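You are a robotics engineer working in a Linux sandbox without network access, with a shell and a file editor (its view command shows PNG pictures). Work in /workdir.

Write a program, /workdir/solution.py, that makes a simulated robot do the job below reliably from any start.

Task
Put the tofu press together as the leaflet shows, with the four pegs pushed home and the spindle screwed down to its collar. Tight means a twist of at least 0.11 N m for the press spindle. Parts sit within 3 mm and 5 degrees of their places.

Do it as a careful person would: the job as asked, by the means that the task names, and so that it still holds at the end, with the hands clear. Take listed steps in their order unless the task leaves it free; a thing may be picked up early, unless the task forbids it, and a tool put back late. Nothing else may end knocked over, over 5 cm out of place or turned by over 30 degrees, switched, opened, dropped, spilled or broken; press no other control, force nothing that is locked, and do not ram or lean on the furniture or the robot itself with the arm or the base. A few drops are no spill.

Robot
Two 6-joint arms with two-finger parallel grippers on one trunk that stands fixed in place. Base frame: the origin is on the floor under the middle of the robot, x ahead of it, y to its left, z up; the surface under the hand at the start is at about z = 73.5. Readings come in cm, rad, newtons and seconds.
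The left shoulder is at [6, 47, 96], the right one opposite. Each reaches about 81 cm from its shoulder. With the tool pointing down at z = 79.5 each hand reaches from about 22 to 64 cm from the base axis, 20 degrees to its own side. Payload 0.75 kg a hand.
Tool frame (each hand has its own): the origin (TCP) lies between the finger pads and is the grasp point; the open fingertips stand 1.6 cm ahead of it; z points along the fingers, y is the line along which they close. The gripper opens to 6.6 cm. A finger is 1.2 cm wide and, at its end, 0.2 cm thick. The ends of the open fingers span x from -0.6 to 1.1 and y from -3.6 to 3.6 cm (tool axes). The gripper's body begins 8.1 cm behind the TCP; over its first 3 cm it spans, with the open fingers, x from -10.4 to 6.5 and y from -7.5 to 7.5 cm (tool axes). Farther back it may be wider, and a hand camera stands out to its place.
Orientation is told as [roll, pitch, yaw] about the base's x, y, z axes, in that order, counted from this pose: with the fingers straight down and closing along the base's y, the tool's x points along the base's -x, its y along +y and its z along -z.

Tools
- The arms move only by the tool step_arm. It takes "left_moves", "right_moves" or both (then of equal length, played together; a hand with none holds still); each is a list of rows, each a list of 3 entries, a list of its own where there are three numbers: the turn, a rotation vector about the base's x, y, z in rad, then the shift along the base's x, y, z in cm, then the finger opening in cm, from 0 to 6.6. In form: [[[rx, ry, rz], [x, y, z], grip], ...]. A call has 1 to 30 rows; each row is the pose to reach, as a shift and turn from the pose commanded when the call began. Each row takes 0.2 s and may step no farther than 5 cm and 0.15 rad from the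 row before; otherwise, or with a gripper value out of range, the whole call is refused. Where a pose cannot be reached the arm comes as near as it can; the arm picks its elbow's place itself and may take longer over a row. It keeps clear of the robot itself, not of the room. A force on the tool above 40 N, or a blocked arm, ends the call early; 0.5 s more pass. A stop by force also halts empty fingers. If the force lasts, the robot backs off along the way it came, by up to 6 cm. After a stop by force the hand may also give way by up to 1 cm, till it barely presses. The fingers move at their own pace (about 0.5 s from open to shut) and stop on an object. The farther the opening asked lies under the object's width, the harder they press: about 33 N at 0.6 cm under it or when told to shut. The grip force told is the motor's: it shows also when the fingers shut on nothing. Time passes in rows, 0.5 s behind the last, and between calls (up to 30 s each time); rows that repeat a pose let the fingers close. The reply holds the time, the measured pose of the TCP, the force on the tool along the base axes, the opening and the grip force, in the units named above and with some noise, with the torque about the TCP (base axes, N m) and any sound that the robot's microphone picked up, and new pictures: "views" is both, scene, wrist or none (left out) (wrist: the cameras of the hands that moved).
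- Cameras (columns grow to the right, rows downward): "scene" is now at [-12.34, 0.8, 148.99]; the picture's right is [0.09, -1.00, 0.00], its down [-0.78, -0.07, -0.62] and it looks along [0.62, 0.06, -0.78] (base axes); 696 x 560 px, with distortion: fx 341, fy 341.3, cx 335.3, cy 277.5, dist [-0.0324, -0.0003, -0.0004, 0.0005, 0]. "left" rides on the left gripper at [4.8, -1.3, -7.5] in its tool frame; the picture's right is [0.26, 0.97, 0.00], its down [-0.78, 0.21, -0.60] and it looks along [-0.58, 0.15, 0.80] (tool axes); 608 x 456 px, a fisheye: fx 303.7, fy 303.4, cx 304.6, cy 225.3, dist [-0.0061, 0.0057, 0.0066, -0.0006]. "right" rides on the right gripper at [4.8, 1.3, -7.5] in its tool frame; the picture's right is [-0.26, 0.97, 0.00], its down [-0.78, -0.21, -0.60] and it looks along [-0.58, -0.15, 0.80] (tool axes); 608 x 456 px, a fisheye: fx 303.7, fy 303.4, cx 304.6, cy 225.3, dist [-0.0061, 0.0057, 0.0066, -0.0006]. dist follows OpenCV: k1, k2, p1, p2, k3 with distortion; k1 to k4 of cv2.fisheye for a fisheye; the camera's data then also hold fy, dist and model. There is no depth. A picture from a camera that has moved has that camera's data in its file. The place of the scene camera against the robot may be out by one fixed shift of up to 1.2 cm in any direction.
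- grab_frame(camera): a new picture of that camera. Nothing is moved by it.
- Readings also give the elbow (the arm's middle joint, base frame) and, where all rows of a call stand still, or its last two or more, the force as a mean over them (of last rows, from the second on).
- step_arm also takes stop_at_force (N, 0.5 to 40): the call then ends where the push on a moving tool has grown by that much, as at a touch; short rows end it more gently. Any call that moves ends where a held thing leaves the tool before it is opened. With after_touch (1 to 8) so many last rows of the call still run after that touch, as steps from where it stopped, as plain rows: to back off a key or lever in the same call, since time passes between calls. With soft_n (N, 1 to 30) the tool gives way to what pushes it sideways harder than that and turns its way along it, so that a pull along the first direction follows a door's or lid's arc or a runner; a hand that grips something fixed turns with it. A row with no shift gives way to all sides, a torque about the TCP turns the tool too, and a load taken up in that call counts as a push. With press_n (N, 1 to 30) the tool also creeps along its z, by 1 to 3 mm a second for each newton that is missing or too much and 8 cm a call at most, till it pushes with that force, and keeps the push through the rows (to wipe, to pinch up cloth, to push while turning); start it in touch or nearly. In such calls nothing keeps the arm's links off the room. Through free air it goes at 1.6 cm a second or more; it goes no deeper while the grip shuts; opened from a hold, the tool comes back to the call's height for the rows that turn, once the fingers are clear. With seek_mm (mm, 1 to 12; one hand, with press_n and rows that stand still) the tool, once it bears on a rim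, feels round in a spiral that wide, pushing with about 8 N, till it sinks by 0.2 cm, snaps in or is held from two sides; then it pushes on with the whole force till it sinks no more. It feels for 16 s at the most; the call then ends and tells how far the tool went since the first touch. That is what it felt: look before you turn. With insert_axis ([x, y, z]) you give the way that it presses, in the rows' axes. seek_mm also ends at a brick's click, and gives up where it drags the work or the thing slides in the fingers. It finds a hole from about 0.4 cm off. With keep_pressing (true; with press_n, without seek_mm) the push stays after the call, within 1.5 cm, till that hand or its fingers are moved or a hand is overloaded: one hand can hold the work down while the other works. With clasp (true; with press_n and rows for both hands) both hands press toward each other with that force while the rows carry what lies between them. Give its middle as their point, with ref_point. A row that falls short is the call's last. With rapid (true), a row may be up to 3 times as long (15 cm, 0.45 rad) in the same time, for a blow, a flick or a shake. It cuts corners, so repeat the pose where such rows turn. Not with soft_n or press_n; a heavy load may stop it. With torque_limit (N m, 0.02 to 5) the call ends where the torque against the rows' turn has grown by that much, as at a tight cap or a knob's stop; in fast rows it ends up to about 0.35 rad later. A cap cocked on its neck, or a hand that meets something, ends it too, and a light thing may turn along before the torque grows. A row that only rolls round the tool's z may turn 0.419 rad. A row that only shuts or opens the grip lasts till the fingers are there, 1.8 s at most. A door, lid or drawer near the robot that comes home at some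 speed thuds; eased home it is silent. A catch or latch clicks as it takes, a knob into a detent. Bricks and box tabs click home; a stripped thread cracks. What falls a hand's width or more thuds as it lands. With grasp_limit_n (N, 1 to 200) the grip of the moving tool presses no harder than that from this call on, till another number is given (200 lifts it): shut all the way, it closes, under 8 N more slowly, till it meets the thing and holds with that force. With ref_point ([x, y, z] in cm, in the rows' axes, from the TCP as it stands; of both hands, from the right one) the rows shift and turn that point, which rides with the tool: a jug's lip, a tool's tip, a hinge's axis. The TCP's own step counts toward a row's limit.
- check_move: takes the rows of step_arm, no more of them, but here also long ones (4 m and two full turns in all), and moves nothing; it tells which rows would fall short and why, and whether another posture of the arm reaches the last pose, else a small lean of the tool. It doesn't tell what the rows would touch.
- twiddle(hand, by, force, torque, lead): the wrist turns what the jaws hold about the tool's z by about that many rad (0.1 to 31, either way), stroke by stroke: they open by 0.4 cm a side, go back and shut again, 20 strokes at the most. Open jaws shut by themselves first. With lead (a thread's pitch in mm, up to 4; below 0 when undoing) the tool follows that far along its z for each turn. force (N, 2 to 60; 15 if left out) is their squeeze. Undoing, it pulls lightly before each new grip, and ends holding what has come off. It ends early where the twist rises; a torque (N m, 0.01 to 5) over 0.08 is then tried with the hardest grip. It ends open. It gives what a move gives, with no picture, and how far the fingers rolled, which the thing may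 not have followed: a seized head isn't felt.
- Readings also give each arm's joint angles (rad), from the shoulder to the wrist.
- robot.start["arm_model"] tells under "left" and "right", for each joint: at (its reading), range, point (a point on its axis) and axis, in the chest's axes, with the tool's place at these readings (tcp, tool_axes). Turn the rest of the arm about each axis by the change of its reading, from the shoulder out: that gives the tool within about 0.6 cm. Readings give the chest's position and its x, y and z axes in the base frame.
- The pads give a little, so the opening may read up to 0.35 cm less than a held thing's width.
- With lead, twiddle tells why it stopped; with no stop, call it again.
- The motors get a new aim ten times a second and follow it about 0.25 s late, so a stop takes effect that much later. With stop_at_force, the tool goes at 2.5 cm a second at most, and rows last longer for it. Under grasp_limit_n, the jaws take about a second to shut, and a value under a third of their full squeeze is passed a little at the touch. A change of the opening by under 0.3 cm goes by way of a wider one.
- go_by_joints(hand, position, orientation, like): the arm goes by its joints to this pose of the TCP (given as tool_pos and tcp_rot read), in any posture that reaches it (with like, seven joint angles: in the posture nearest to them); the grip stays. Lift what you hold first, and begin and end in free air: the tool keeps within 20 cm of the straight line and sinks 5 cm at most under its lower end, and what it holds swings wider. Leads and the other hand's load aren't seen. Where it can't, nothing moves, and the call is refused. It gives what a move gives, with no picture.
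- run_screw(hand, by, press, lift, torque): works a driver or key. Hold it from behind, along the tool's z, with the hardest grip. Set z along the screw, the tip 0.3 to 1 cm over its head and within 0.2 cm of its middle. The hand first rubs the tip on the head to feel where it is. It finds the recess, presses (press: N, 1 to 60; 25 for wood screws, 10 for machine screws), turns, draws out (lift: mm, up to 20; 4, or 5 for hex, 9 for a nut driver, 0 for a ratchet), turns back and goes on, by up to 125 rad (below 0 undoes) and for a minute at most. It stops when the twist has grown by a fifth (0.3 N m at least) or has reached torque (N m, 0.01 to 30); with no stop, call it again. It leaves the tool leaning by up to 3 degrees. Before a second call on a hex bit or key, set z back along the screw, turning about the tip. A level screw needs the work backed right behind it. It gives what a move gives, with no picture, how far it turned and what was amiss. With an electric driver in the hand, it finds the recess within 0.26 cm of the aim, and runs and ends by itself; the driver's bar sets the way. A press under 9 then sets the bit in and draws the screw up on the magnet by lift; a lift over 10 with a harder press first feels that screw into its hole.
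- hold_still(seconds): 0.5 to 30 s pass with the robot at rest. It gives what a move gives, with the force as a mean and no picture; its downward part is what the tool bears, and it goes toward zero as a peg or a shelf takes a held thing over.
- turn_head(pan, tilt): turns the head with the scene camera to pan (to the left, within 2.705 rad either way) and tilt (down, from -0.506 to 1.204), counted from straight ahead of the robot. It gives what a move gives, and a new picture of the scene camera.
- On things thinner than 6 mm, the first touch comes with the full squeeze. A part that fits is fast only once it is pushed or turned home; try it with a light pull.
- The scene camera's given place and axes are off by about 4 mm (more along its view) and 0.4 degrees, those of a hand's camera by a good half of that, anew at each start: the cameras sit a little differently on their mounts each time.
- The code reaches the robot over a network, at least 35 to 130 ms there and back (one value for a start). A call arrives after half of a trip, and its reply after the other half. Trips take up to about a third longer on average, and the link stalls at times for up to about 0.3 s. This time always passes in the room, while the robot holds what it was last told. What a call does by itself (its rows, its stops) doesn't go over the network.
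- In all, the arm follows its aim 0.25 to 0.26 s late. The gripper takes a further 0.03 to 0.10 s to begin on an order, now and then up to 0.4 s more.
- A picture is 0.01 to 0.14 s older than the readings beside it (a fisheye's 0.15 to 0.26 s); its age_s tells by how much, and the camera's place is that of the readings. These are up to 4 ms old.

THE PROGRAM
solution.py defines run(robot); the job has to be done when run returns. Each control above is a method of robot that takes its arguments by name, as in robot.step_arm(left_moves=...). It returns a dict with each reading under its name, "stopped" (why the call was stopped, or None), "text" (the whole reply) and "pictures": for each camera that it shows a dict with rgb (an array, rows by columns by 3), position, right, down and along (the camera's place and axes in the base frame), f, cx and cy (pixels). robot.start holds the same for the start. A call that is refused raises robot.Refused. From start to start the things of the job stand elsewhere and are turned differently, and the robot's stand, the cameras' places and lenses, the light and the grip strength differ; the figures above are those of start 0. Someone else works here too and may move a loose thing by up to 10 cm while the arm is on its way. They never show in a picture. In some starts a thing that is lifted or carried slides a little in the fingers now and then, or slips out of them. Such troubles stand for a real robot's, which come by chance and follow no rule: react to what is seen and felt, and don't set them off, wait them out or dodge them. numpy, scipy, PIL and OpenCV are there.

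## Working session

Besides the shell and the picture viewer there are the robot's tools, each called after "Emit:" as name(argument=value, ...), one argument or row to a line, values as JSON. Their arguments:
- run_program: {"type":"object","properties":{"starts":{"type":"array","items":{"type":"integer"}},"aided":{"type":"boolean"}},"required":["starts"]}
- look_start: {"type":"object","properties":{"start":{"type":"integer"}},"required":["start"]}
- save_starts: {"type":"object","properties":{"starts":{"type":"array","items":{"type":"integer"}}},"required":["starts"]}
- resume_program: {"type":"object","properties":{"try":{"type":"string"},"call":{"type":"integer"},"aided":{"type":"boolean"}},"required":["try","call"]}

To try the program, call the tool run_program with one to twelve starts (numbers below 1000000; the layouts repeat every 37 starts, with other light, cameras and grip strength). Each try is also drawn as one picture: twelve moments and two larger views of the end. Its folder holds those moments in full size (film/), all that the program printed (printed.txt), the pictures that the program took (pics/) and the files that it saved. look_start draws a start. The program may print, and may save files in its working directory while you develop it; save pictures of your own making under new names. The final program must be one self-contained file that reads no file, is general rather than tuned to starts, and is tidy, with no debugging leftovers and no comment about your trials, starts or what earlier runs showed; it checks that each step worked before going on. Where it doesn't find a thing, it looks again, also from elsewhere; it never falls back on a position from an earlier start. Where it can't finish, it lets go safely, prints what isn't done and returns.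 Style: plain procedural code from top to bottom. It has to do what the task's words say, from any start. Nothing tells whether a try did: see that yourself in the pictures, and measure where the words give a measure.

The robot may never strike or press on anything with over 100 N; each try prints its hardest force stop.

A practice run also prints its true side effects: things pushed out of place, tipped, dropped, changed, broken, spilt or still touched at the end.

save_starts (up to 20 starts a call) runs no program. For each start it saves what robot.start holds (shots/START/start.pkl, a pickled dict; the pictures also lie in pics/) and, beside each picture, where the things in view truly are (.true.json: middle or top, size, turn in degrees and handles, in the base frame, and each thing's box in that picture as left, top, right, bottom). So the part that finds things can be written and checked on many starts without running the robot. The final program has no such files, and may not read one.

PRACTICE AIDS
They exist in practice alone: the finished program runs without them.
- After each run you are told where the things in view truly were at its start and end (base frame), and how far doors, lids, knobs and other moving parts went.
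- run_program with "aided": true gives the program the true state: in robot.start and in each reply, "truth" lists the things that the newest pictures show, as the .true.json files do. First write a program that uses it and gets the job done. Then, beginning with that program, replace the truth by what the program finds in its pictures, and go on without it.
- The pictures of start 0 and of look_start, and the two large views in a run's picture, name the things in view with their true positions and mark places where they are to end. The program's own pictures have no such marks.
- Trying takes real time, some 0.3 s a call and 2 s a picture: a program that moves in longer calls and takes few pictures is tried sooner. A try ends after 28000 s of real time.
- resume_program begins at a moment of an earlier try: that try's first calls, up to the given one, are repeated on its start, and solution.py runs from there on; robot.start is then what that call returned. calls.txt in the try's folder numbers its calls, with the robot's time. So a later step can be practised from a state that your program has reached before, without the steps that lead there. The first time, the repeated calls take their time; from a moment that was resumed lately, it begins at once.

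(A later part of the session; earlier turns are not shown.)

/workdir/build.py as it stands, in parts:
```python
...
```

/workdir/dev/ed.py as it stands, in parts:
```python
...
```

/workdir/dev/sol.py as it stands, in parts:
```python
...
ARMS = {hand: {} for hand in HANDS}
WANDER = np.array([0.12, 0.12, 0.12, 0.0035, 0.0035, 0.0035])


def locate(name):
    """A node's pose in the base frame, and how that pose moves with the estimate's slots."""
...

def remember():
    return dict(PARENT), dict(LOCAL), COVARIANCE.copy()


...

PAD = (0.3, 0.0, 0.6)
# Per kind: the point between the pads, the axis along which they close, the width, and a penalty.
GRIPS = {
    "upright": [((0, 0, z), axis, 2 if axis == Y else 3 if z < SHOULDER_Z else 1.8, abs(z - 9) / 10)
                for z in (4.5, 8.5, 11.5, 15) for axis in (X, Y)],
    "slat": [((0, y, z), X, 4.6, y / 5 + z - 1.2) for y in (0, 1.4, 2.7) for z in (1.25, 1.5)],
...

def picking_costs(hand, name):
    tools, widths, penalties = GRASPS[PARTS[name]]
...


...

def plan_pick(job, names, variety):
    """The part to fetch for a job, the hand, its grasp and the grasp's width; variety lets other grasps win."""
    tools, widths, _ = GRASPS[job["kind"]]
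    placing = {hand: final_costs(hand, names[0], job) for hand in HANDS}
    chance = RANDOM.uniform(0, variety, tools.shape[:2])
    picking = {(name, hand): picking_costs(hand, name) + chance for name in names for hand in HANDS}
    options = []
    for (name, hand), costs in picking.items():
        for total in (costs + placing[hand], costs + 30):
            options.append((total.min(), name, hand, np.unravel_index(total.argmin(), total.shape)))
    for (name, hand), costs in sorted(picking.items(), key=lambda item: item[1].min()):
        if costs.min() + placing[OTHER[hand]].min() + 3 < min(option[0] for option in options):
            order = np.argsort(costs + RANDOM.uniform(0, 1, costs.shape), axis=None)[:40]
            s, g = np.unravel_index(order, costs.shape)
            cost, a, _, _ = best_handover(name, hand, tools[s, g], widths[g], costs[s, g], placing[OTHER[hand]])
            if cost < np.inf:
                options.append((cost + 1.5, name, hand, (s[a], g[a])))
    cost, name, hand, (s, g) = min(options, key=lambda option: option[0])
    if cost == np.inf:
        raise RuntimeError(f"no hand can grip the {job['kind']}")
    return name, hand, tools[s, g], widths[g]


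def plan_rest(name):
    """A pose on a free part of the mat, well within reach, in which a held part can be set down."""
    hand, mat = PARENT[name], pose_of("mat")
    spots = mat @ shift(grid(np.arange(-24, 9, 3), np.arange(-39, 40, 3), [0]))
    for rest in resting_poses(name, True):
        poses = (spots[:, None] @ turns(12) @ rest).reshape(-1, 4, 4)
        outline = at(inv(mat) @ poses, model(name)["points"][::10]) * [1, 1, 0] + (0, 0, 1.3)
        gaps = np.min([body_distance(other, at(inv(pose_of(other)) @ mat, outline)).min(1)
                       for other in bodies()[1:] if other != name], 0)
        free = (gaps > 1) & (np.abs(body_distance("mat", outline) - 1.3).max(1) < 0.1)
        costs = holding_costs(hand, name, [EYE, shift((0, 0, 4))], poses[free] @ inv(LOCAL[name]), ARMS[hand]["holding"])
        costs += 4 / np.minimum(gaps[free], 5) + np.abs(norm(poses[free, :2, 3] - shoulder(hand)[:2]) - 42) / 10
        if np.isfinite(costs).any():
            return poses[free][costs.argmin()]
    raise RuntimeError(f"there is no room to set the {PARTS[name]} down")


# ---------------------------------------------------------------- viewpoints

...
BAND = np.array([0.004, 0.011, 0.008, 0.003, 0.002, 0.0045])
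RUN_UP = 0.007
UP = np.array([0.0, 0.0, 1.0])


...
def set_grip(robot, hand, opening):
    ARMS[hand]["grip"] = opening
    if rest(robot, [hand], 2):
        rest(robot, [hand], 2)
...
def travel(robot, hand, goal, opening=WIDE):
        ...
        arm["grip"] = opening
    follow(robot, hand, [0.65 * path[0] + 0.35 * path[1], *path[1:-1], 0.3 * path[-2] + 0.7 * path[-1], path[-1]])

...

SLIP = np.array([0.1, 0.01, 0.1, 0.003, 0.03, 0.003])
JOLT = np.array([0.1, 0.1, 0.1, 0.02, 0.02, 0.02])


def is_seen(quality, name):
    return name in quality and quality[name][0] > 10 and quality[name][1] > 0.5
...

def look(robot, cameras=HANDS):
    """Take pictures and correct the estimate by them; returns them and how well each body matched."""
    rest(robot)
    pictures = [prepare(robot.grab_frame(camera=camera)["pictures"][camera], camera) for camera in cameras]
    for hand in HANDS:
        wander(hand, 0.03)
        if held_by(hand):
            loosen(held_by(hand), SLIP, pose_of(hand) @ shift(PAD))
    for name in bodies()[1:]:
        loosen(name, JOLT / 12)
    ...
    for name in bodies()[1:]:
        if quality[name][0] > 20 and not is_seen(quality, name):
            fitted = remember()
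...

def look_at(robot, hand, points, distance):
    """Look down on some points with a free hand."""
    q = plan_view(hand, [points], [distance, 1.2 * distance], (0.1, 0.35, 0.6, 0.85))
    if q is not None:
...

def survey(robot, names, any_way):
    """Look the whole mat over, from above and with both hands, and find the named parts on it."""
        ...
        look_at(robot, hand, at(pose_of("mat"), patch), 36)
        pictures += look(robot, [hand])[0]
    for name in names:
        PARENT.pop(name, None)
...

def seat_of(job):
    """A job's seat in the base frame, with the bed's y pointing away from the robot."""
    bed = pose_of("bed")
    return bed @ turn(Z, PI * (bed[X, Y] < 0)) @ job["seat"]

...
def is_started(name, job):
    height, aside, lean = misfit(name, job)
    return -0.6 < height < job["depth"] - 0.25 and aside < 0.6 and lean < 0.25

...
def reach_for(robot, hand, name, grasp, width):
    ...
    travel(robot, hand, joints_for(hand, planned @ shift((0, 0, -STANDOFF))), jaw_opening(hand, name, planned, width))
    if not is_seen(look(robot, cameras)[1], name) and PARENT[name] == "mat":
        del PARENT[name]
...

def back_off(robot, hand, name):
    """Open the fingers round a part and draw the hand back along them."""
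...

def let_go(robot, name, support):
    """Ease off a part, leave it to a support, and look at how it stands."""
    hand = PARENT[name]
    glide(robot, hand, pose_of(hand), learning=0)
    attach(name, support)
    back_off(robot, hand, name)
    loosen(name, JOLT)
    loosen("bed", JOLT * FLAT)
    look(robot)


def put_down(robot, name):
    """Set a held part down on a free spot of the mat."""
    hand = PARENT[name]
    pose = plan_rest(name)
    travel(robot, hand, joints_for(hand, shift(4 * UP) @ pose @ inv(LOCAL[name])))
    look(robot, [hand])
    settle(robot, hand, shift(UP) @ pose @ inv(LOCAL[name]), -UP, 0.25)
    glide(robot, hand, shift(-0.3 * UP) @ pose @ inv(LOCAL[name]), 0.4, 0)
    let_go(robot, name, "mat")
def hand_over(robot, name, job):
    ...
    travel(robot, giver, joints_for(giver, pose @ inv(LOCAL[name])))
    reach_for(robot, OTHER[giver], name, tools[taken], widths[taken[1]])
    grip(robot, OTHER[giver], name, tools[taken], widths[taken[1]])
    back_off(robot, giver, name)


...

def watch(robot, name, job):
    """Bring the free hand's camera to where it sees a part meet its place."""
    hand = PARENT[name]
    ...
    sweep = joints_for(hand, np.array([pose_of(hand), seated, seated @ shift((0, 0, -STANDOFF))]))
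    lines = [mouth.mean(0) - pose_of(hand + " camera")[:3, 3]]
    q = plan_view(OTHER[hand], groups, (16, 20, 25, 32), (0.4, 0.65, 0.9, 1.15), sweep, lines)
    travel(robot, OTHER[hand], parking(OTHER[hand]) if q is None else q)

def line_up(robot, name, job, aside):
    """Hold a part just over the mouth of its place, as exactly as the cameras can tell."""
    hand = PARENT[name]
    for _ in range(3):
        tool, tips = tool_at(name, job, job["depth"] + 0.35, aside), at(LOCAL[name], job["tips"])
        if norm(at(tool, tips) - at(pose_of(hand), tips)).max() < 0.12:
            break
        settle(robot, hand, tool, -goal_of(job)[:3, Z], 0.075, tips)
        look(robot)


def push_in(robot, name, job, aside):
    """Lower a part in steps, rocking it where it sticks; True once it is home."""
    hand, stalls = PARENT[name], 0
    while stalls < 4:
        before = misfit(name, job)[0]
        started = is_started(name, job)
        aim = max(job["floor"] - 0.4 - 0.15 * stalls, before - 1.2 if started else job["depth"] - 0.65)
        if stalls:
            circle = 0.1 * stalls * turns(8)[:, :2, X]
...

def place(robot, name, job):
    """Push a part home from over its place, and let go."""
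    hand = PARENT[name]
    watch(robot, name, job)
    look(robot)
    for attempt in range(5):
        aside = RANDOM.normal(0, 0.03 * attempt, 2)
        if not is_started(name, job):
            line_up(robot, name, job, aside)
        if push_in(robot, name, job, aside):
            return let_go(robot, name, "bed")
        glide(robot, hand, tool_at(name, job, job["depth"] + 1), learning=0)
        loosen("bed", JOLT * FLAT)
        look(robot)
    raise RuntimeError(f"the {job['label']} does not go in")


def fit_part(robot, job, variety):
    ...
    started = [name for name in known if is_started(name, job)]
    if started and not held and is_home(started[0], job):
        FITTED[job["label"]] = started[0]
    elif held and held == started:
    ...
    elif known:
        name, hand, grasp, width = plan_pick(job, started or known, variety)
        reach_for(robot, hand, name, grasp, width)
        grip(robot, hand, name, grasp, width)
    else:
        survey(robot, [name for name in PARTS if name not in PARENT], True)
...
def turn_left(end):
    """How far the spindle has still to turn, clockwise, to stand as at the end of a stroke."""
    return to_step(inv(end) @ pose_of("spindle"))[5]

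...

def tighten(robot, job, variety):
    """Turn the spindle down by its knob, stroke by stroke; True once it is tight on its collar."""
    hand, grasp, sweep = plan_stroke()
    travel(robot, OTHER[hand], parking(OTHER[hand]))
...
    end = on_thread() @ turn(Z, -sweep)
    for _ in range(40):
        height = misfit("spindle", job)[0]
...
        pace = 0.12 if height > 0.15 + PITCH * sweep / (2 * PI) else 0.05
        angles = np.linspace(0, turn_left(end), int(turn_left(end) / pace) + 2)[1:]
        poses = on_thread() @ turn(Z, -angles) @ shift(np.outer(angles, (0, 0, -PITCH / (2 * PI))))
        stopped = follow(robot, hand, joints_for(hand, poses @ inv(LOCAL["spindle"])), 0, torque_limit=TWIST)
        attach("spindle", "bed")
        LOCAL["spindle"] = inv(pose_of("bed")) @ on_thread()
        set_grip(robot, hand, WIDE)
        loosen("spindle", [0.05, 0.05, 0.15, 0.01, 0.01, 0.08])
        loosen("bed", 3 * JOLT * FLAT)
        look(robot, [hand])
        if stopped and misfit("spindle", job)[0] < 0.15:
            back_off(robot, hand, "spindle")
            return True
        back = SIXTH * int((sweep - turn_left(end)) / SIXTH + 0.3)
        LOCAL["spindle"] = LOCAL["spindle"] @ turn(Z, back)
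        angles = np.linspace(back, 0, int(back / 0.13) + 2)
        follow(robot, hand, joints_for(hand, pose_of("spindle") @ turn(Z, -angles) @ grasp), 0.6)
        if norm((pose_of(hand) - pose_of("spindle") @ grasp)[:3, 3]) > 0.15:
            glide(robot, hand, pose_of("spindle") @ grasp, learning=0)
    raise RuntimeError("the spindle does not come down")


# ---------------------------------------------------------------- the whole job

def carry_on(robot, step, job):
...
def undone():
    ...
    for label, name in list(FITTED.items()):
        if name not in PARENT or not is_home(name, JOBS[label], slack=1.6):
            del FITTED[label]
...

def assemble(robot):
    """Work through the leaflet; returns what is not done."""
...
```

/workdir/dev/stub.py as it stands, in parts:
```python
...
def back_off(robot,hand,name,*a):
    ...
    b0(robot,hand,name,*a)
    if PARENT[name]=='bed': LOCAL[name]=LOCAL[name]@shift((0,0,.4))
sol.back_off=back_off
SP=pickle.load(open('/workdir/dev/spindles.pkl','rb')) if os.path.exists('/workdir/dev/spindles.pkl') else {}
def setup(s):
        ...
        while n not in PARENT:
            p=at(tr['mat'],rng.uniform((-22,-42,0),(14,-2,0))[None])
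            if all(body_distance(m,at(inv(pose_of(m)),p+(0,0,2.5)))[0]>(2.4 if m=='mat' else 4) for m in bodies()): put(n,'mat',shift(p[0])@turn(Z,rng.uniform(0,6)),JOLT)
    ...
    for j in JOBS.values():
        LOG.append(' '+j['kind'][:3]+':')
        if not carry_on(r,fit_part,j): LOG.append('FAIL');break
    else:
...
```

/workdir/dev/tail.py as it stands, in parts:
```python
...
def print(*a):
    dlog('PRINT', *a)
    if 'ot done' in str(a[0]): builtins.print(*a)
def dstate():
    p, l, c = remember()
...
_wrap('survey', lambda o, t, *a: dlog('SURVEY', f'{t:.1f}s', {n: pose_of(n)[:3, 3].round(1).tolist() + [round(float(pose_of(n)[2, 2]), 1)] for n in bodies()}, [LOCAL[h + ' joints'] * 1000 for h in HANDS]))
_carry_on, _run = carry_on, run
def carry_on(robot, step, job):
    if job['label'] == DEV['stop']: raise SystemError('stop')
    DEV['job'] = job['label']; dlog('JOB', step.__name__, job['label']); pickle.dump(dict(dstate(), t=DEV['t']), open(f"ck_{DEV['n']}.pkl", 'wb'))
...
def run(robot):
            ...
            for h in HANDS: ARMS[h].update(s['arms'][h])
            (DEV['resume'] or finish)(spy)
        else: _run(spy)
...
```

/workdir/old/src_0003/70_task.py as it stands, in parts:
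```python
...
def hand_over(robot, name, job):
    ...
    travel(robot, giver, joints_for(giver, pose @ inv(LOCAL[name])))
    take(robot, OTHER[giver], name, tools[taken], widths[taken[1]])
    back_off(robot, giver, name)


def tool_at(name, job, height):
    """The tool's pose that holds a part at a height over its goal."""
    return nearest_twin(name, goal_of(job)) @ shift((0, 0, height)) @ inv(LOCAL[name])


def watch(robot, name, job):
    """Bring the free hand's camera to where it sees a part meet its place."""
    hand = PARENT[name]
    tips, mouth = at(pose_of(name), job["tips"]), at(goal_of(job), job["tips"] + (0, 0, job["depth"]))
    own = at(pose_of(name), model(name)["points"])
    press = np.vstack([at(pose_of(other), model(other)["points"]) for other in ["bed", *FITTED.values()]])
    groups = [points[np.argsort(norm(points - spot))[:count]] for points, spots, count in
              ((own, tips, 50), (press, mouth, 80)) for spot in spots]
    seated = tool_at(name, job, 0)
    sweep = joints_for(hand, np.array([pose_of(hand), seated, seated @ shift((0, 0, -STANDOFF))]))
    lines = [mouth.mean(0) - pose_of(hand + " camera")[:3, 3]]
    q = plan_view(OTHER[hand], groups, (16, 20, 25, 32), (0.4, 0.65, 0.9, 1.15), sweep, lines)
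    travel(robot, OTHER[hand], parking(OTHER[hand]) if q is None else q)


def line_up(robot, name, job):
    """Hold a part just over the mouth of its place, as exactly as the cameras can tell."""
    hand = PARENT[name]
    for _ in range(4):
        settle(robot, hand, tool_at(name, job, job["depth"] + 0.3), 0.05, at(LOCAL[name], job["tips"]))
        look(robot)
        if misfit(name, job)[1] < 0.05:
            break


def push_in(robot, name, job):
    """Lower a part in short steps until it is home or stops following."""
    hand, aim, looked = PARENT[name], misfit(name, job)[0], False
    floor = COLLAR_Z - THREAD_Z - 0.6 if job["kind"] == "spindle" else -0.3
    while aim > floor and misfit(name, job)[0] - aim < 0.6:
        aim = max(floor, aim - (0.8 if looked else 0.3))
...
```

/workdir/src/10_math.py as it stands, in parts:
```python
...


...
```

```bash
cd /workdir/dev && python - <<'E'
from ed import *
# ---------------- plan
func('50','picking_costs','''
def picking_costs(hand, name, tools, widths):
    return holding_costs(hand, name, [pose_of(name), shift(4 * UP) @ pose_of(name)], tools, widths)
''')
func('50','plan_pick','''
def plan_pick(job, names, variety):
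    """The part to fetch for a job, the hand, its grasp and the grasp's width; variety lets other grasps win.

    The grasp suits the job, or suits passing the part to the other hand for it; None if none does.
    """
    tools, widths, penalties = GRASPS[job["kind"]]
    placing = {hand: final_costs(hand, names[0], job) for hand in HANDS}
    chance = penalties + RANDOM.uniform(0, variety, tools.shape[:2])
    picking = {(name, hand): picking_costs(hand, name, tools, widths) + chance for name in names for hand in HANDS}
    least, best = np.inf, None
    for (name, hand), costs in picking.items():
        total = costs + placing[hand]
        s, g = np.unravel_index(total.argmin(), total.shape)
        if total[s, g] < least:
            least, best = total[s, g], (hand, name, tools[s, g], widths[g])
    for (name, hand), costs in sorted(picking.items(), key=lambda item: item[1].min()):
        if costs.min() + placing[OTHER[hand]].min() + 3 < least:
            order = np.argsort(costs + RANDOM.uniform(0, 1, costs.shape), axis=None)[:40]
            s, g = np.unravel_index(order, costs.shape)
            cost, a, _, _ = best_handover(name, hand, tools[s, g], widths[g], costs[s, g], placing[OTHER[hand]])
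            if cost + 1.5 < least:
                least, best = cost + 1.5, (hand, name, tools[s[a], g[a]], widths[g[a]])
    return best


def easiest_pick(names, variety):
    """Any grasp on one of the parts, if need be a skewed one that turns the part as the jaws shut."""
    tools, widths, penalties = GRASPS[PARTS[names[0]]]
    least, best = np.inf, None
    for name in names:
        pads = inv(pose_of(name)) @ shift((pose_of(name) @ tools @ shift(PAD))[..., :3, 3])
        for skew in (0, 0.15, -0.15, 0.3, -0.3):
            skewed = pads @ turn(Z, skew) @ inv(pads) @ tools
            for hand in HANDS:
                costs = picking_costs(hand, name, skewed, widths + 4 * abs(skew)) + penalties + 10 * abs(skew)
                s, g = np.unravel_index((costs + RANDOM.uniform(0, variety, costs.shape)).argmin(), costs.shape)
                if costs[s, g] < least:
                    least, best = costs[s, g], (hand, name, tools[s, g], widths[g], skewed[s, g])
    return best


def is_grippable(name):
    return min(picking_costs(hand, name, *GRASPS[PARTS[name]][:2]).min() for hand in HANDS) < 2.5


# ---------------------------------------------------------------- making room

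FINGERTIP = (0.3, 0.0, 1.6)
WORK_SPOT = shift((48, 3, 0)) @ turn(Z, -PI / 2)


def bed_frame():
    """The bed's pose, with its y pointing away from the robot."""
    bed = pose_of("bed")
    return bed @ turn(Z, PI * (bed[X, Y] < 0))


def bed_excess():
    """How far the bed stands outside the region in which the arms reach all of its seats."""
    bed = bed_frame()
    far_side = min(norm((at(bed, np.array([[-17 * SIDE[hand], LONG_Y, 0]]))[0] - shoulder(hand))[:2]) for hand in HANDS)
    return max(far_side - 55.8, abs(bed[X, 3] - 48) - 5.5, abs(bed[Y, 3]) - 14, 20 * (abs(bed[X, X]) - 0.3))


def floor_gaps(name, poses):
    """Per pose, the gap between a part's footprint and the other loose things; -1 off the free mat."""
    mat, body = pose_of("mat"), model(name)
    feet = at(inv(mat) @ poses, np.vstack([body["points"][::6], body["cloud"][::4]])) * [1, 1, 0] + UP
    gaps = [body_distance(other, at(inv(pose_of(other)) @ mat, feet)).min(-1)
            for other in bodies() if other != name and PARENT[other] == "mat"]
    return np.where(np.abs(body_distance("mat", feet) - 1).max(-1) < 0.5, np.min(gaps, 0), -1)


def presses_on(name):
    """Tool poses, in a part's axes, that have the fingertips just over the middle of its top."""
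    points = at(pose_of(name), model(name)["points"])
    top = np.r_[(points.min(0) + points.max(0))[:2] / 2, points[:, Z].max() + 0.3]
    heading, tilt, roll = grid(np.arange(36) * PI / 18, np.arange(0, 1.1, 0.15), (0, PI)).T
    tips = shift(top + np.outer(0.85 * np.sin(tilt), UP)) @ turn(Z, heading) @ turn(Y, PI - tilt) @ turn(Z, roll)
    return inv(pose_of(name)) @ tips @ inv(shift(FINGERTIP))


def plan_slide(name, suits):
    """The shortest free slide over the mat after which a test holds: hand, grasp, width and the part's steps.

    The bed is gripped by a socket; any other part is dragged under the fingertips.
    """
    start, resting = pose_of(name), LOCAL[name]
    tools, width = (GRASPS["bed"][0].reshape(-1, 4, 4), GRASPS["bed"][1][0]) if name == "bed" else (presses_on(name), 0)
    centre = inv(start) @ shift(at(start, model(name)["cloud"]).mean(0))
    offsets = (0, 1, -1, 2, -2, 3.5, -3.5, 5, -5, 7, -7, 10, -10, 14, -14)
    moves = grid(offsets, offsets, [0], [0], [0], (0, 0.1, -0.1, 0.2, -0.2, 0.45, -0.45, 0.7, -0.7))
    moves = moves[floor_gaps(name, start @ centre @ from_step(moves) @ inv(centre)) > 0.4]
    for move in sorted(moves, key=lambda move: norm(move * [1, 1, 0, 0, 0, 15]))[1:500]:
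        steps = centre @ from_step(np.outer(np.linspace(0, 1, 16), move)) @ inv(centre)
        if floor_gaps(name, start @ steps[4::3]).min() > 0.3:
            LOCAL[name] = resting @ steps[-1]
            good, LOCAL[name] = suits(), resting
            if good:
                costs = np.array([holding_costs(hand, name, start @ steps[::5], tools, width) for hand in HANDS])
                k, g = np.unravel_index(costs.argmin(), costs.shape)
                if costs[k, g] < np.inf:
                    return HANDS[k], tools[g], width, steps
    return None
''')
func('50','plan_rest','''
def plan_rest(name):
    """A pose on a free part of the mat, well within reach, in which a held part can be set down."""
    hand = PARENT[name]
    spots = pose_of("mat") @ shift(grid(np.arange(-24, 13, 2), np.arange(-42, 43, 2), [0]))
    spots = spots[(np.abs((inv(WORK_SPOT) @ spots)[:, :2, 3]) > (18, 13)).any(1)]
    for rest in resting_poses(name, True):
        poses = spots @ turns(12)[:, None] @ rest
        gaps = np.array([floor_gaps(name, some) for some in poses])
        poses, gaps = poses[gaps > 0.8], gaps[gaps > 0.8]
        costs = 4 / np.minimum(gaps, 5) + np.abs(norm(poses[:, :2, 3] - shoulder(hand)[:2]) - 42) / 10
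        for some in np.array_split(np.argsort(costs), 8):
            tools = poses[some] @ inv(LOCAL[name])
            total = costs[some] + holding_costs(hand, name, [EYE, shift(4 * UP)], tools, ARMS[hand]["holding"])
            if np.isfinite(total).any():
                return poses[some[total.argmin()]]
    raise RuntimeError(f"there is no room to set the {PARTS[name]} down")
''')
sub('50','GRIPS = {\n','GRIPS = {\n    "bed": [((SOCKET_X + x, 0, 4.7), Y, 3.68, 0) for x in (0, 1.6)],\n')
sub('60','UP = np.array([0.0, 0.0, 1.0])\n','')
sub('10','EYE = np.eye(4)\n','EYE = np.eye(4)\nUP = np.array([0.0, 0.0, 1.0])\n')
# ---------------- motion
sub('60','RUN_UP = 0.007\n','STRIDE = 1.1\n')
func('60','settle','''
def run_up(hand, tool, heading, pivot):
    """Postures two strides and one stride before a pose, at it, and one stride on along a heading.

    The tool tips a little about the pivot on the way, so that the elbow keeps sliding.
    """
    wrist = tool[:3, 3] - WRIST_TO_TCP * tool[:3, Z]
    outward = unit(wrist - shoulder(hand))
    lever, stretch = np.cross(wrist - pivot, outward), heading @ outward
    tipping = lever / (lever @ lever + 60) * (0 if stretch > 0.3 else min(0, -0.3 - 0.5 * stretch))
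    strides = from_step(np.outer((-1, 0, 1), np.r_[STRIDE * heading, tipping]))
    before, there, beyond = joints_for(hand, shift(pivot) @ strides @ shift(-pivot) @ tool)
    if leeway(there) < -0.1:
        raise RuntimeError(f"the {hand} arm cannot reach")
    step = np.copysign(np.maximum(np.abs(there - before), 0.005), there - before)
    return np.array([there - 2 * step, there - step, there, beyond])


def settle(robot, hand, tool, heading, within, points=(PAD,), attempts=4):
    """Come to a pose, by the same run-up every time, until given points of the tool are read to be there."""
    wanted = at(tool, np.array(points))
    path = run_up(hand, tool, heading, wanted.mean(0))[[0, 0, 1, 2]]
    for attempt, learning in enumerate((0.7, 0.6, 0.4, 0.3)[:attempts]):
        follow(robot, hand, path, learning)
        if off_line(at(pose_of(hand), np.array(points)) - wanted, heading) < within * (1 + attempt / 6):
            break


def off_line(errors, heading):
    """The largest of some errors, with their parts along a heading counting a third."""
    return norm(errors - np.outer(errors @ heading, heading) * 2 / 3).max()
''')
func('60','rest','''
def rest(robot, hand, rows=1):
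    return send(robot, {hand: np.tile(ARMS[hand]["command"], (rows, 1))})["stopped"]
''')
sub('60','rest(robot, [hand], 2)','rest(robot, hand, 2)',0)
sub('60','''    follow(robot, hand, [0.65 * path[0]''','''    may_slip(hand, 1)
    follow(robot, hand, [0.65 * path[0]''')
sub('30','def remember():','''def may_slip(hand, amount):
    """Allow for a hand's load having slid or turned between the pads."""
    if held_by(hand):
        loosen(held_by(hand), amount * SLIP, pose_of(hand) @ shift(PAD))


def remember():''')
sub('30','WANDER = np.array([0.12, 0.12, 0.12, 0.0035, 0.0035, 0.0035])\n','''WANDER = np.array([0.12, 0.12, 0.12, 0.0035, 0.0035, 0.0035])
SLIP = np.array([0.1, 0.01, 0.1, 0.003, 0.03, 0.003])
JOLT = np.array([0.1, 0.1, 0.1, 0.02, 0.02, 0.02])
''')
sub('50','PAD = (0.3, 0.0, 0.6)\n','')
sub('50','FINGERTIP = (0.3, 0.0, 1.6)\n','')
sub('10','JOINT_STOPS = np.array([3.05, 1.22, 3.1, 3.05, 2.19, 3.05])\n','JOINT_STOPS = np.array([3.05, 1.22, 3.1, 3.05, 2.19, 3.05])\nPAD, FINGERTIP = (0.3, 0.0, 0.6), (0.3, 0.0, 1.6)\n')
# ---------------- look
sub('65','''SLIP = np.array([0.1, 0.01, 0.1, 0.003, 0.03, 0.003])
JOLT = np.array([0.1, 0.1, 0.1, 0.02, 0.02, 0.02])


''','')
func('65','regain','''
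def slipped_poses(name, widely):
    """Poses to which a held part may have sunk or swung between the pads."""
    pad = pose_of(PARENT[name]) @ shift(PAD)
    sinking = np.r_[unit(-pad[Z, :3] * [1, 0, 1]), 0, 0, 0]
    steps = [np.outer(np.arange(-0.8, 3, 0.4), sinking), np.outer((-0.2, -0.12, -0.06, 0.06, 0.12, 0.2), np.eye(6)[4])]
    if widely:
        steps += [np.outer(RANDOM.uniform(0, 2.5, 60), sinking) + RANDOM.normal(size=(60, 6)) * SLIP * [2, 1, 2, 1, 8, 1],
                  RANDOM.normal(size=(60, 6)) * SLIP * [7, 5, 7, 5, 8, 5]]
    return pad @ from_step(np.vstack(steps)) @ inv(pad) @ pose_of(name)


def regain(name, pictures):
    """Find a part again that may not be where it was thought to be; True if it is found elsewhere."""
    pose, parent = pose_of(name), PARENT[name]
    if parent in HANDS:
        may_slip(parent, 2)
        present = fit_from(pictures, name, [pose])
        return fit_from(pictures, name, [pose_of(name), *slipped_poses(name, present < 0.5)]) > 0.47
    spread = RESTING if parent == "mat" else 3 * JOLT
    loosen(name, spread, shift(pose[:3, 3]))
    if fit_from(pictures, name, [pose, *jiggle(np.tile(pose, (8, 1, 1)), spread)]) > 0.5:
        return True
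    return parent == "mat" and find(name, pictures, True) and is_seen(fit(pictures, [name]), name)
''')
sub('65','def look(robot, cameras=HANDS):','def look(robot, cameras=HANDS, doubted=None):')
sub('65','''    rest(robot)
    pictures''','''    rest(robot, "left")
    pictures''')
sub('65','''        if held_by(hand):
            loosen(held_by(hand), SLIP, pose_of(hand) @ shift(PAD))
''','''        may_slip(hand, 0.15)
''')
sub('65','if quality[name][0] > 20 and not is_seen(quality, name):','if quality[name][0] > 20 and (name == doubted or not is_seen(quality, name)):')
sub('65','        rest(robot)\n','        rest(robot, hand)\n')
# ---------------- task
func('70','seat_of','''
def seat_of(job):
    return bed_frame() @ job["seat"]
''')
sub('70','height < job["depth"] - 0.25','height < job["depth"] - 0.3')
func('70','is_home','''
def is_home(name, job, slack=0.0):
    """Whether a part is down in its place; the spindle only has to be down on its thread."""
    height, _, lean = misfit(name, job)
    allowed = {"spindle": 0.3, "peg": 0.13}.get(job["kind"], 0.18) + slack
    return is_started(name, job) and height < job["floor"] + allowed and (lean < 0.065 + slack / 4 or job["kind"] == "peg")
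''')
sub('70','''    if not is_seen(look(robot, cameras)[1], name) and PARENT[name] == "mat":''','''    if not is_seen(look(robot, cameras, held_by(OTHER[hand]))[1], name) and PARENT[name] == "mat" and name != "bed":''')
func('70','back_off','''
def take(robot, hand, name, grasp, width, skewed=None):
    reach_for(robot, hand, name, grasp if skewed is None else skewed, width)
    grip(robot, hand, name, grasp, width)


def back_off(robot, hand, name):
    """Open the fingers round a part and draw the hand away."""
    back = -pose_of(hand)[:3, Z]
    set_grip(robot, hand, jaw_opening(hand, name, pose_of(hand), ARMS[hand]["holding"]))
    get_clear(robot, hand, [back, unit(back + UP), UP])
''')
func('70','let_go','''
def let_go(robot, name, support):
    """Leave a part to a support, and look at how it stands."""
    hand = PARENT[name]
    attach(name, support)
    back_off(robot, hand, name)
    loosen(name, 1.5 * JOLT)
    shaken(hand)
    look(robot, doubted=name)


def shaken(hand):
    """Allow for what a hand's push may have done to its load and to the press."""
    may_slip(hand, 1)
    loosen("bed", JOLT * FLAT)
    for name in bodies():
        if PARENT[name] == "bed":
            loosen(name, JOLT * [1, 1, 0.3, 0.5, 0.5, 0.5] * (1 if LOCAL[name][Z, 3] > 3 else 0.3))
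''')
sub('70','''    reach_for(robot, OTHER[giver], name, tools[taken], widths[taken[1]])
    grip(robot, OTHER[giver], name, tools[taken], widths[taken[1]])
    back_off(robot, giver, name)
''','''    take(robot, OTHER[giver], name, tools[taken], widths[taken[1]])
    back_off(robot, giver, name)


def slide(robot, name, hand, grasp, width, steps):
    """Slide a part over the mat: gripped or, with no width, under the fingertips."""
    reach_for(robot, hand, name, grasp, width)
    if width:
        set_grip(robot, hand, 0)
    poses = pose_of(name) @ steps[[0, *range(len(steps))]]
    follow(robot, hand, joints_for(hand, shift(-UP * (width == 0)) @ poses @ grasp), 0)
    put(name, "mat", poses[-1], RESTING)
    ARMS[hand]["holding"] = width
    back_off(robot, hand, name)
    survey(robot, [])


def make_way(robot, names, suits, variety):
    """Slide one of some parts to where a test holds for it, or else set a neighbour aside."""
    for name in names:
        plan = plan_slide(name, lambda: suits(name)) if name == "bed" or is_flat(name) else None
        if plan:
            return slide(robot, name, *plan)
    nearer = np.vstack([at(pose_of(name), model(name)["points"]) for name in names]) - (1, 0, 0)
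    gaps = {other: body_distance(other, at(inv(pose_of(other)), nearer)).min()
            for other in bodies()[2:] if other not in names and PARENT[other] == "mat"}
    for other in sorted(gaps, key=gaps.get):
        pick = easiest_pick([other], variety) if gaps[other] < 8 else None
        if pick:
            take(robot, *pick)
            return put_down(robot, other)
    raise RuntimeError(f"the {PARTS[names[0]]} is out of reach")


def is_flat(name):
    return np.ptp(at(pose_of(name), model(name)["points"])[:, Z]) < 3.2


def draw_bed_near(robot, job, variety):
    """Take a step toward having the bed within reach of both arms; True once it is."""
    if bed_excess() < (5 if "far long side" in FITTED else 1):
        return True
    make_way(robot, ["bed"], lambda name: bed_excess() < 0, variety)
    return False
''')
sub('70','''    hand = PARENT[name]
    pose = plan_rest(name)
''','''    hand = PARENT[name]
    get_clear(robot, hand, [UP])
    pose = plan_rest(name)
''')
sub('70','''    look(robot, [hand])
    settle(robot, hand, shift(UP)''','''    look(robot, [hand], name)
    settle(robot, hand, shift(UP)''')
sub('70','''    lines = [mouth.mean(0) - pose_of(hand + " camera")[:3, 3]]
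''','''    lines = [mouth.mean(0) - pose_of(each + " camera")[:3, 3] for each in (HANDS if anew else [hand])]
''')
sub('70','''def watch(robot, name, job):
    """Bring the free hand's camera to where it sees a part meet its place."""''','''def watch(robot, name, job, anew):
    """Bring the free hand's camera to where it sees a part meet its place; anew, from another side."""''')
func('70','line_up','''
def line_up(robot, name, job, aside):
    """Hold a part half a stride over the mouth of its place, as exactly as the cameras can tell."""
    hand, heading, height = PARENT[name], -goal_of(job)[:3, Z], job["depth"] + STRIDE / 2
    settle(robot, hand, tool_at(name, job, height + 0.5, aside), heading, 0, at(LOCAL[name], job["tips"]), 1)
    for attempt in range(4):
        tool, tips = tool_at(name, job, height, aside), at(LOCAL[name], job["tips"])
        if attempt == 3 or attempt and off_line(at(tool, tips) - at(pose_of(hand), tips), heading) < 0.09:
            return run_up(hand, tool, heading, at(tool, tips).mean(0))[-1]
        settle(robot, hand, tool, heading, 0.06, tips)
        look(robot)


def rub(robot, name, job):
    """Move a part round in a small spiral while it bears lightly on what stops it."""
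    hand, height, share = PARENT[name], misfit(name, job)[0] - 0.45, np.linspace(0, 1, 20)[1:, None]
    spiral = 0.3 * np.minimum(share / 0.75, (1 - share) / 0.25) ** 0.7 * np.c_[np.cos(17 * share), np.sin(17 * share)]
    follow(robot, hand, joints_for(hand, np.array([tool_at(name, job, height, aside) for aside in spiral])), 0)
''')
func('70','push_in','''
def start_in(robot, name, job, aside):
    """Lower a part through the mouth of its place, feeling for it if need be."""
    hand = PARENT[name]
    follow(robot, hand, [line_up(robot, name, job, aside)], 0)
    shaken(hand)
    look(robot)
    if not is_started(name, job):
        rub(robot, name, job)
        shaken(hand)
        look(robot)


def push_home(robot, name, job):
    """Push a started part on in steps, rubbing it free where it sticks; True once it goes no farther."""
    hand, stalls = PARENT[name], 0
    while stalls < 3 and is_started(name, job):
        before = misfit(name, job)[0]
        aim = max(job["floor"] - 0.4 - 0.2 * stalls, before - (1.6 if before < job["depth"] - 1.1 and not stalls else 0.9))
        if stalls:
            rub(robot, name, job)
        glide(robot, hand, tool_at(name, job, aim), 0.6, 0)
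        shaken(hand)
        look(robot)
        if aim < job["floor"] - 0.2 and is_home(name, job, 0.08 * stalls):
            return True
        stalls += before - misfit(name, job)[0] < 0.35
    return False


def centre(robot, name, job):
    """Nudge the lid, by its handle or by the block on it, to the middle of its play in the mould."""
    hand, aim = PARENT[name], (inv(seat_of(job)) @ goal_of(job))[:3, 3] * [1, 1, 0]
    for _ in range(5):
        off = (inv(seat_of(job)) @ pose_of(name))[:3, 3] * [1, 1, 0]
        if norm(off) < 0.1:
            break
        aim = np.clip(aim - 0.7 * off, -0.4, 0.4)
        glide(robot, hand, nearest_twin(name, seat_of(job) @ shift(aim)) @ inv(LOCAL[name]), learning=0)
        shaken(hand)
        look(robot)
''')
func('70','place','''
def place(robot, name, job):
    """Push a part home from over its place, and let go."""
    hand = PARENT[name]
    for attempt in range(4):
        watch(robot, name, job, attempt > 0)
        look(robot, doubted=name)
        if not is_started(name, job):
            start_in(robot, name, job, RANDOM.normal(0, 0.03 * attempt, 2))
        if push_home(robot, name, job):
            if job["kind"] in ("lid", "block"):
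                centre(robot, name, job)
            return let_go(robot, name, "bed")
        glide(robot, hand, tool_at(name, job, job["depth"] + 1.2), learning=0)
        shaken(hand)
    raise RuntimeError(f"the {job['label']} does not go in")
''')
sub('70','''        name, hand, grasp, width = plan_pick(job, started or known, variety)
        reach_for(robot, hand, name, grasp, width)
        grip(robot, hand, name, grasp, width)
''','''        pick = plan_pick(job, started or known, variety) or easiest_pick(started or known, variety)
        if pick:
            take(robot, *pick)
        else:
            make_way(robot, known, is_grippable, variety)
''')
sub('65','def survey(robot, names, any_way):','def survey(robot, names, any_way=False):')
E
cd .. && python build.py
```

```text
1992 lines
```

```bash
cd /workdir/dev && python - <<'E'
from ed import *
func('70','tighten','''
def tighten(robot, job, variety):
    """Turn the spindle down by its knob, stroke by stroke; True once it is tight on its collar."""
    hand, grasp, sweep = plan_stroke()
    travel(robot, OTHER[hand], parking(OTHER[hand]))
    reach_for(robot, hand, "spindle", grasp, KNOB_WIDTH)
    end, proof = inv(pose_of("bed")) @ on_thread() @ turn(Z, -sweep), 0
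    for _ in range(40):
        height = misfit("spindle", job)[0]
        grip(robot, hand, "spindle", grasp, KNOB_WIDTH)
        pace = 0.12 if height > 0.15 + PITCH * sweep / (2 * PI) else 0.035
        angles = np.arange(pace, max(turn_left(end), 0.3) + pace / 2, pace)
        poses = on_thread() @ turn(Z, -angles) @ shift(np.outer(angles, (0, 0, -PITCH / (2 * PI))))
        stopped = follow(robot, hand, joints_for(hand, poses @ inv(LOCAL["spindle"])), 0, torque_limit=TWIST)
        attach("spindle", "bed")
        LOCAL["spindle"] = inv(pose_of("bed")) @ on_thread()
        set_grip(robot, hand, WIDE)
        loosen("spindle", [0.05, 0.05, 0.15, 0.01, 0.01, 0.08])
        loosen("bed", 3 * JOLT * FLAT)
        look(robot, [hand])
        # Two stops on the twist, with the collar seen to be down, prove it tight.
        proof = proof + (1 if stopped else 0.3) if misfit("spindle", job)[0] < 0.2 else 0
        if proof >= 2:
            back_off(robot, hand, "spindle")
            return True
        back = SIXTH * int((sweep - turn_left(end)) / SIXTH + 0.3)
        LOCAL["spindle"] = LOCAL["spindle"] @ turn(Z, back)
        angles = np.linspace(back, 0, int(back / 0.13) + 2)
        follow(robot, hand, joints_for(hand, on_thread() @ turn(Z, -angles) @ grasp), 0.6)
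        if norm((pose_of(hand) - on_thread() @ grasp)[:3, 3]) > 0.18:
            glide(robot, hand, on_thread() @ grasp, learning=0)
    raise RuntimeError("the spindle does not come down")
''')
sub('70','return to_step(inv(end) @ pose_of("spindle"))[5]','return to_step(inv(pose_of("bed") @ end) @ pose_of("spindle"))[5]')
sub('70','slack=1.6','slack=0.14')
sub('70','''    if started and not held and is_home(started[0], job):
''','''    if started and not held and is_home(started[0], job, min(0.1, 0.04 * variety)):
''')
sub('70','''                centre(robot, name, job)
            return let_go(robot, name, "bed")
''','''                centre(robot, name, job)
            let_go(robot, name, "bed")
            break
''')
sub('70','''    raise RuntimeError(f"the {job['label']} does not go in")
''','''    if held_by(hand) or not is_home(name, job):
        raise RuntimeError("it is not home yet")
''')
func('70','assemble','''
def work_through(robot):
    """Fit, in the leaflet's order, whatever is not in place; True if every part has been fitted."""
    fitted, passed = set(FITTED), set()
    for _ in range(len(JOBS) + 6):
        for label in [label for label in undone() if label not in passed][:1]:
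            carry_on(robot, draw_bed_near, JOBS[label])
            if carry_on(robot, fit_part, JOBS[label]):
                fitted.add(label)
            elif label in fitted and carry_on(robot, withdraw, JOBS[label]):
                passed.add(label)
            else:
                return False
    return len(fitted) == len(JOBS)


def check_pegs(robot, job, variety):
    """Look closely at each peg, and take up again any that has worked its way out."""
    for hand in HANDS:
        for label in [label for label in FITTED if label.endswith(hand + " peg")]:
            name = FITTED[label]
            look_at(robot, hand, at(pose_of(name), model(name)["points"]), 15, [pose_of(name)[:3, Z]] * 3)
            loosen(name, JOLT)
            look(robot, [hand])
            if not is_home(name, JOBS[label]):
                del FITTED[label]
    return True
''')
func('70','run','''
def find_all(robot, job, variety):
    get_bearings(robot)
    survey(robot, [name for name in PARTS if name not in PARENT])
    return True


def assemble(robot):
    """Fit all parts and screw the spindle down, with a check of the pegs before and after; True if it is tight."""
    if not work_through(robot):
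        return False
    carry_on(robot, check_pegs, dict(label="checking the pegs"))
    work_through(robot)
    tight = carry_on(robot, tighten, JOBS["spindle"])
    carry_on(robot, check_pegs, dict(label="checking the pegs"))
    work_through(robot)
    return tight


def run(robot):
    begin_estimate(robot.start)
    begin_arms()
    FITTED.clear()
    tight = carry_on(robot, find_all, dict(label="finding the parts")) and assemble(robot)
    carry_on(robot, withdraw, dict(label="withdrawing"))
    left = undone() + ([] if tight else ["screwing the spindle down"])
    print("Not done: " + ", ".join(left) if left else "The press is put together.")
''')
func('70','finish','')
sub('65','''def look_at(robot, hand, points, distance):
    """Look down on some points with a free hand."""
    q = plan_view(hand, [points], [distance, 1.2 * distance], (0.1, 0.35, 0.6, 0.85))''','''def look_at(robot, hand, points, distance, across=None):
    """Bring a free hand's camera to where it looks down on some points."""
    q = plan_view(hand, [points], [distance, 1.2 * distance], (0.1, 0.35, 0.6, 0.85), [], across)''')
E
python - <<'E'
s=open('tail.py').read()
s=s.replace("""    dlog('PRINT', *a)
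""","""    dlog('PRINT', *a)
    if sys.exc_info()[0] and not issubclass(sys.exc_info()[0], RuntimeError): dlog(traceback.format_exc())
""")
s=s.replace("(DEV['resume'] or finish)(spy)","(DEV['resume'] or assemble)(spy); carry_on(spy, withdraw, dict(label='withdrawing')); print('Not done:', undone())")
s=s.replace("_carry_on, _run = carry_on, run","_wrap('slide', lambda o, t, robot, name, hand, g, w, steps: dlog('SLID', name, hand, to_step(steps[-1]), pose_of(name)[:3, 3], np.degrees(to_step(pose_of(name))[5]).round()))\n_carry_on, _run = carry_on, run")
s=s.replace("""    if job['label'] == DEV['stop']""","""    if step is draw_bed_near and bed_excess() < 1: return True
    if job['label'] == DEV['stop']""")
open('tail.py','w').write(s)
s=open('stub.py').read()
s=s.replace("""        if not carry_on(r,fit_part,j)""","""        carry_on(r,draw_bed_near,j)
        if not carry_on(r,fit_part,j)""")
s=s.replace("SP=pickle","""s0=sol.slide
def slide(robot,name,hand,grasp,width,steps):
    robot.obj[hand]=width;LOG.append(f'[slide {name} {hand[0]} {((pose_of(name)@steps[-1]-pose_of(name))[:2,3]).round(0)} {to_step(steps[-1])[5]:.1f}]');s0(robot,name,hand,grasp,width,steps)
sol.slide=slide
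p0=sol.put_down
def put_down(robot,name): p0(robot,name);LOCAL[name]=shift(.3*UP)@LOCAL[name];LOG.append(f'[down {name} {pose_of(name)[:2,3].round()}]')
sol.put_down=put_down
sol.survey=lambda robot,*a:[travel(robot,h,parking(h)) for h in HANDS]
SP=pickle""")
s=s.replace("if PARENT[name]=='bed': LOCAL[name]=LOCAL[name]@shift((0,0,.4))","if PARENT[name]=='bed': LOCAL[name]=LOCAL[name]@shift((0,0,J[0]['floor']-misfit(name,J[0])[0]))").replace("LOG=[]","LOG=[];J=[JOBS['spindle']]").replace("LOG.append(' '+j['kind'][:3]+':')","LOG.append(' '+j['kind'][:3]+':');J[0]=j")
s=s.replace("rng.uniform((-22,-42,0),(14,-2,0))","rng.uniform((-22,-42,0),(10,-8,0))")
open('stub.py','w').write(s)
E
cd .. && python build.py && cd dev && (timeout 550 python stub.py 1 4 21 19 2 10 > s1.txt 2>&1 & timeout 550 python stub.py 16 5 29 26 7 25 > s2.txt 2>&1; wait; cat s1.txt s2.txt | cut -c1-420)
```

```text
2028 lines
1 cpu35 t715 p262  upr:R70>69!1.2 upr:R49>49 peg:R0L61>30 peg:R0L60>42 sla:R40>40 sla:R40>39 lon:L30>29 lon:L9>9 sho:L40>39 sho:L39>39 lid:L20>20 blo:R30>29 bea:L20>19 peg:R0L83>0 peg:R0L89>35 spi:R39>39 turn:l30/60
4 cpu54 t928 p292  upr:L9[down lid [42. 32.]][slide bed l [-5. -0.] 0.2]R60L97>60 upr:R79>80 peg:R0L30>30 peg:R0L71>45!1.2 sla:R50>50 sla:R30[down spindle [ 47. -38.]][slide slat 2 r [ 0. -5.] 0.2]R49>50 lon:L0R115L74>39 lon:L20>19 sho:L10>10 sho:L60R38>40 lid:L29>29 blo:R40>40 bea:L40>39 peg:R0L109>0 peg:R0L38>48 spi:R49>50 turn:l39/60
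21 cpu44 t1016 p296  upr:[slide bed l [-1.  0.] 0.1]R19L41>60 upr:R49>50 peg:R0L24>30 peg:R0L71>31 sla:R30L48>49 sla:R29L69>50 lon:L39>39 lon:L10>9 sho:L39>40 sho:L50R74>40 lid:R0L50R97L48R80L51R97L51R87L51R97L48R21L49R34L72R67L43R96L35R88L77R55L36R50L77R23L66R87L51FAIL
block: the block is out of reach
block: the block is out of reach
block: the block is out of reach
block: the block is out of reach
block: the block is out of reach
block: the block is out of reach
19 cpu30 t537 p186  upr:[slide bed l [-0. -0.] 0.2]R70L69>30 upr:R29>29 peg:R0L48>17 peg:R0L71>45!1.0 sla:R39>40 sla:R30>30 lon:L49>49 lon:L19>20 sho:L20>20 sho:L60R38>40 lid:L29>29 blo:FAIL
2 cpu48 t783 p270  upr:R80>79 upr:R50>50 peg:R0L61>30 peg:R0L89>31 sla:R39>39 sla:R20L43R33>20 lon:L29>29 lon:L9>9 sho:L40>40 sho:L40>40 lid:L19>19 blo:R30>29 bea:L19>19 peg:R0L68>0 peg:R0L89>35 spi:R39>40 turn:l30/60
near long side: the right arm finds no clear way
10 cpu46 t730 p266  upr:L49>49 upr:R29>29 peg:R0L48>33 peg:R0L48>30 sla:L40>40 sla:R50L39>19 lon:L9>10 lon:L9>10 sho:L39>40 sho:L39>40 lid:L10>10 blo:R59>60 bea:L10>9 peg:R0L62>9 peg:R0L53>60 spi:R70>70 turn:l9/120
rss MB 187.32
16 cpu35 t689 p262  upr:L30>30 upr:R29>29 peg:R0L61>30 peg:R0L99>31 sla:R40>40 sla:R40>40 lon:L29>30 lon:L10>9 sho:L39>40 sho:L40>40 lid:L20>20 blo:R29>29 bea:L19>19 peg:R0L109>0 peg:R0L89>35 spi:R39>40 turn:l30/60
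5 cpu49 t614 p174  upr:[slide bed l [0. 1.] 0.1]R70>69 upr:R49>49 peg:R30L65>24 peg:R0L83R64L98R38L82R90L93R74L74R82L81R82L69R74L92R91L76R91L68R81L79R75L85R81L85R74L83R53L72FAIL
29 cpu37 t743 p266  upr:R60>59 upr:R50>49 peg:R0L74>24 peg:L45R83>45 sla:R29>30 sla:R10>10 lon:L40>40 lon:L19>20 sho:L40>40 sho:L49R63>20 lid:L30>30 blo:R30>30 bea:L40>40 peg:R0L88>0 peg:R0L60>67 spi:L40>40 turn:r40/60
spindle: the left arm finds no clear way
26 cpu45 t875 p278  upr:[slide bed l [-1.  2.] 0.1]R59L25>59 upr:R30>29 peg:R15L38>29 peg:R0L86>35 sla:R19L21>49 sla:[slide slat 1 r [-3.  0.] -0.2]R19>20!2.1 lon:L30>29 lon:L9>9 sho:L19>19 sho:L49R63>19 lid:L19>19 blo:R39>40 bea:L29>29 peg:R0L74>9 peg:R0L49>75 spi:R50>50 turn:l30/60
7 cpu59 t652 p172  upr:R80>79 upr:R29>29 peg:R0L56>30 peg:R0L95R90L49R77L92R77L62R78L85R67L73R91L89R69L94R82L94R85L76R73L83R73L70R74L63R84L85R72L88FAIL
25 cpu42 t753 p268  upr:R19L86>70 upr:R30>30 peg:R0L73>33 peg:R0L79>33 sla:L20>19 sla:R39>39 lon:L20>20 lon:L9>9 sho:L39>40 sho:L40>40 lid:L9>9 blo:R40>40 bea:L19>19 peg:R0L109>0 peg:R0L89>35 spi:R49>50 turn:l20/120
rss MB 187.836
```

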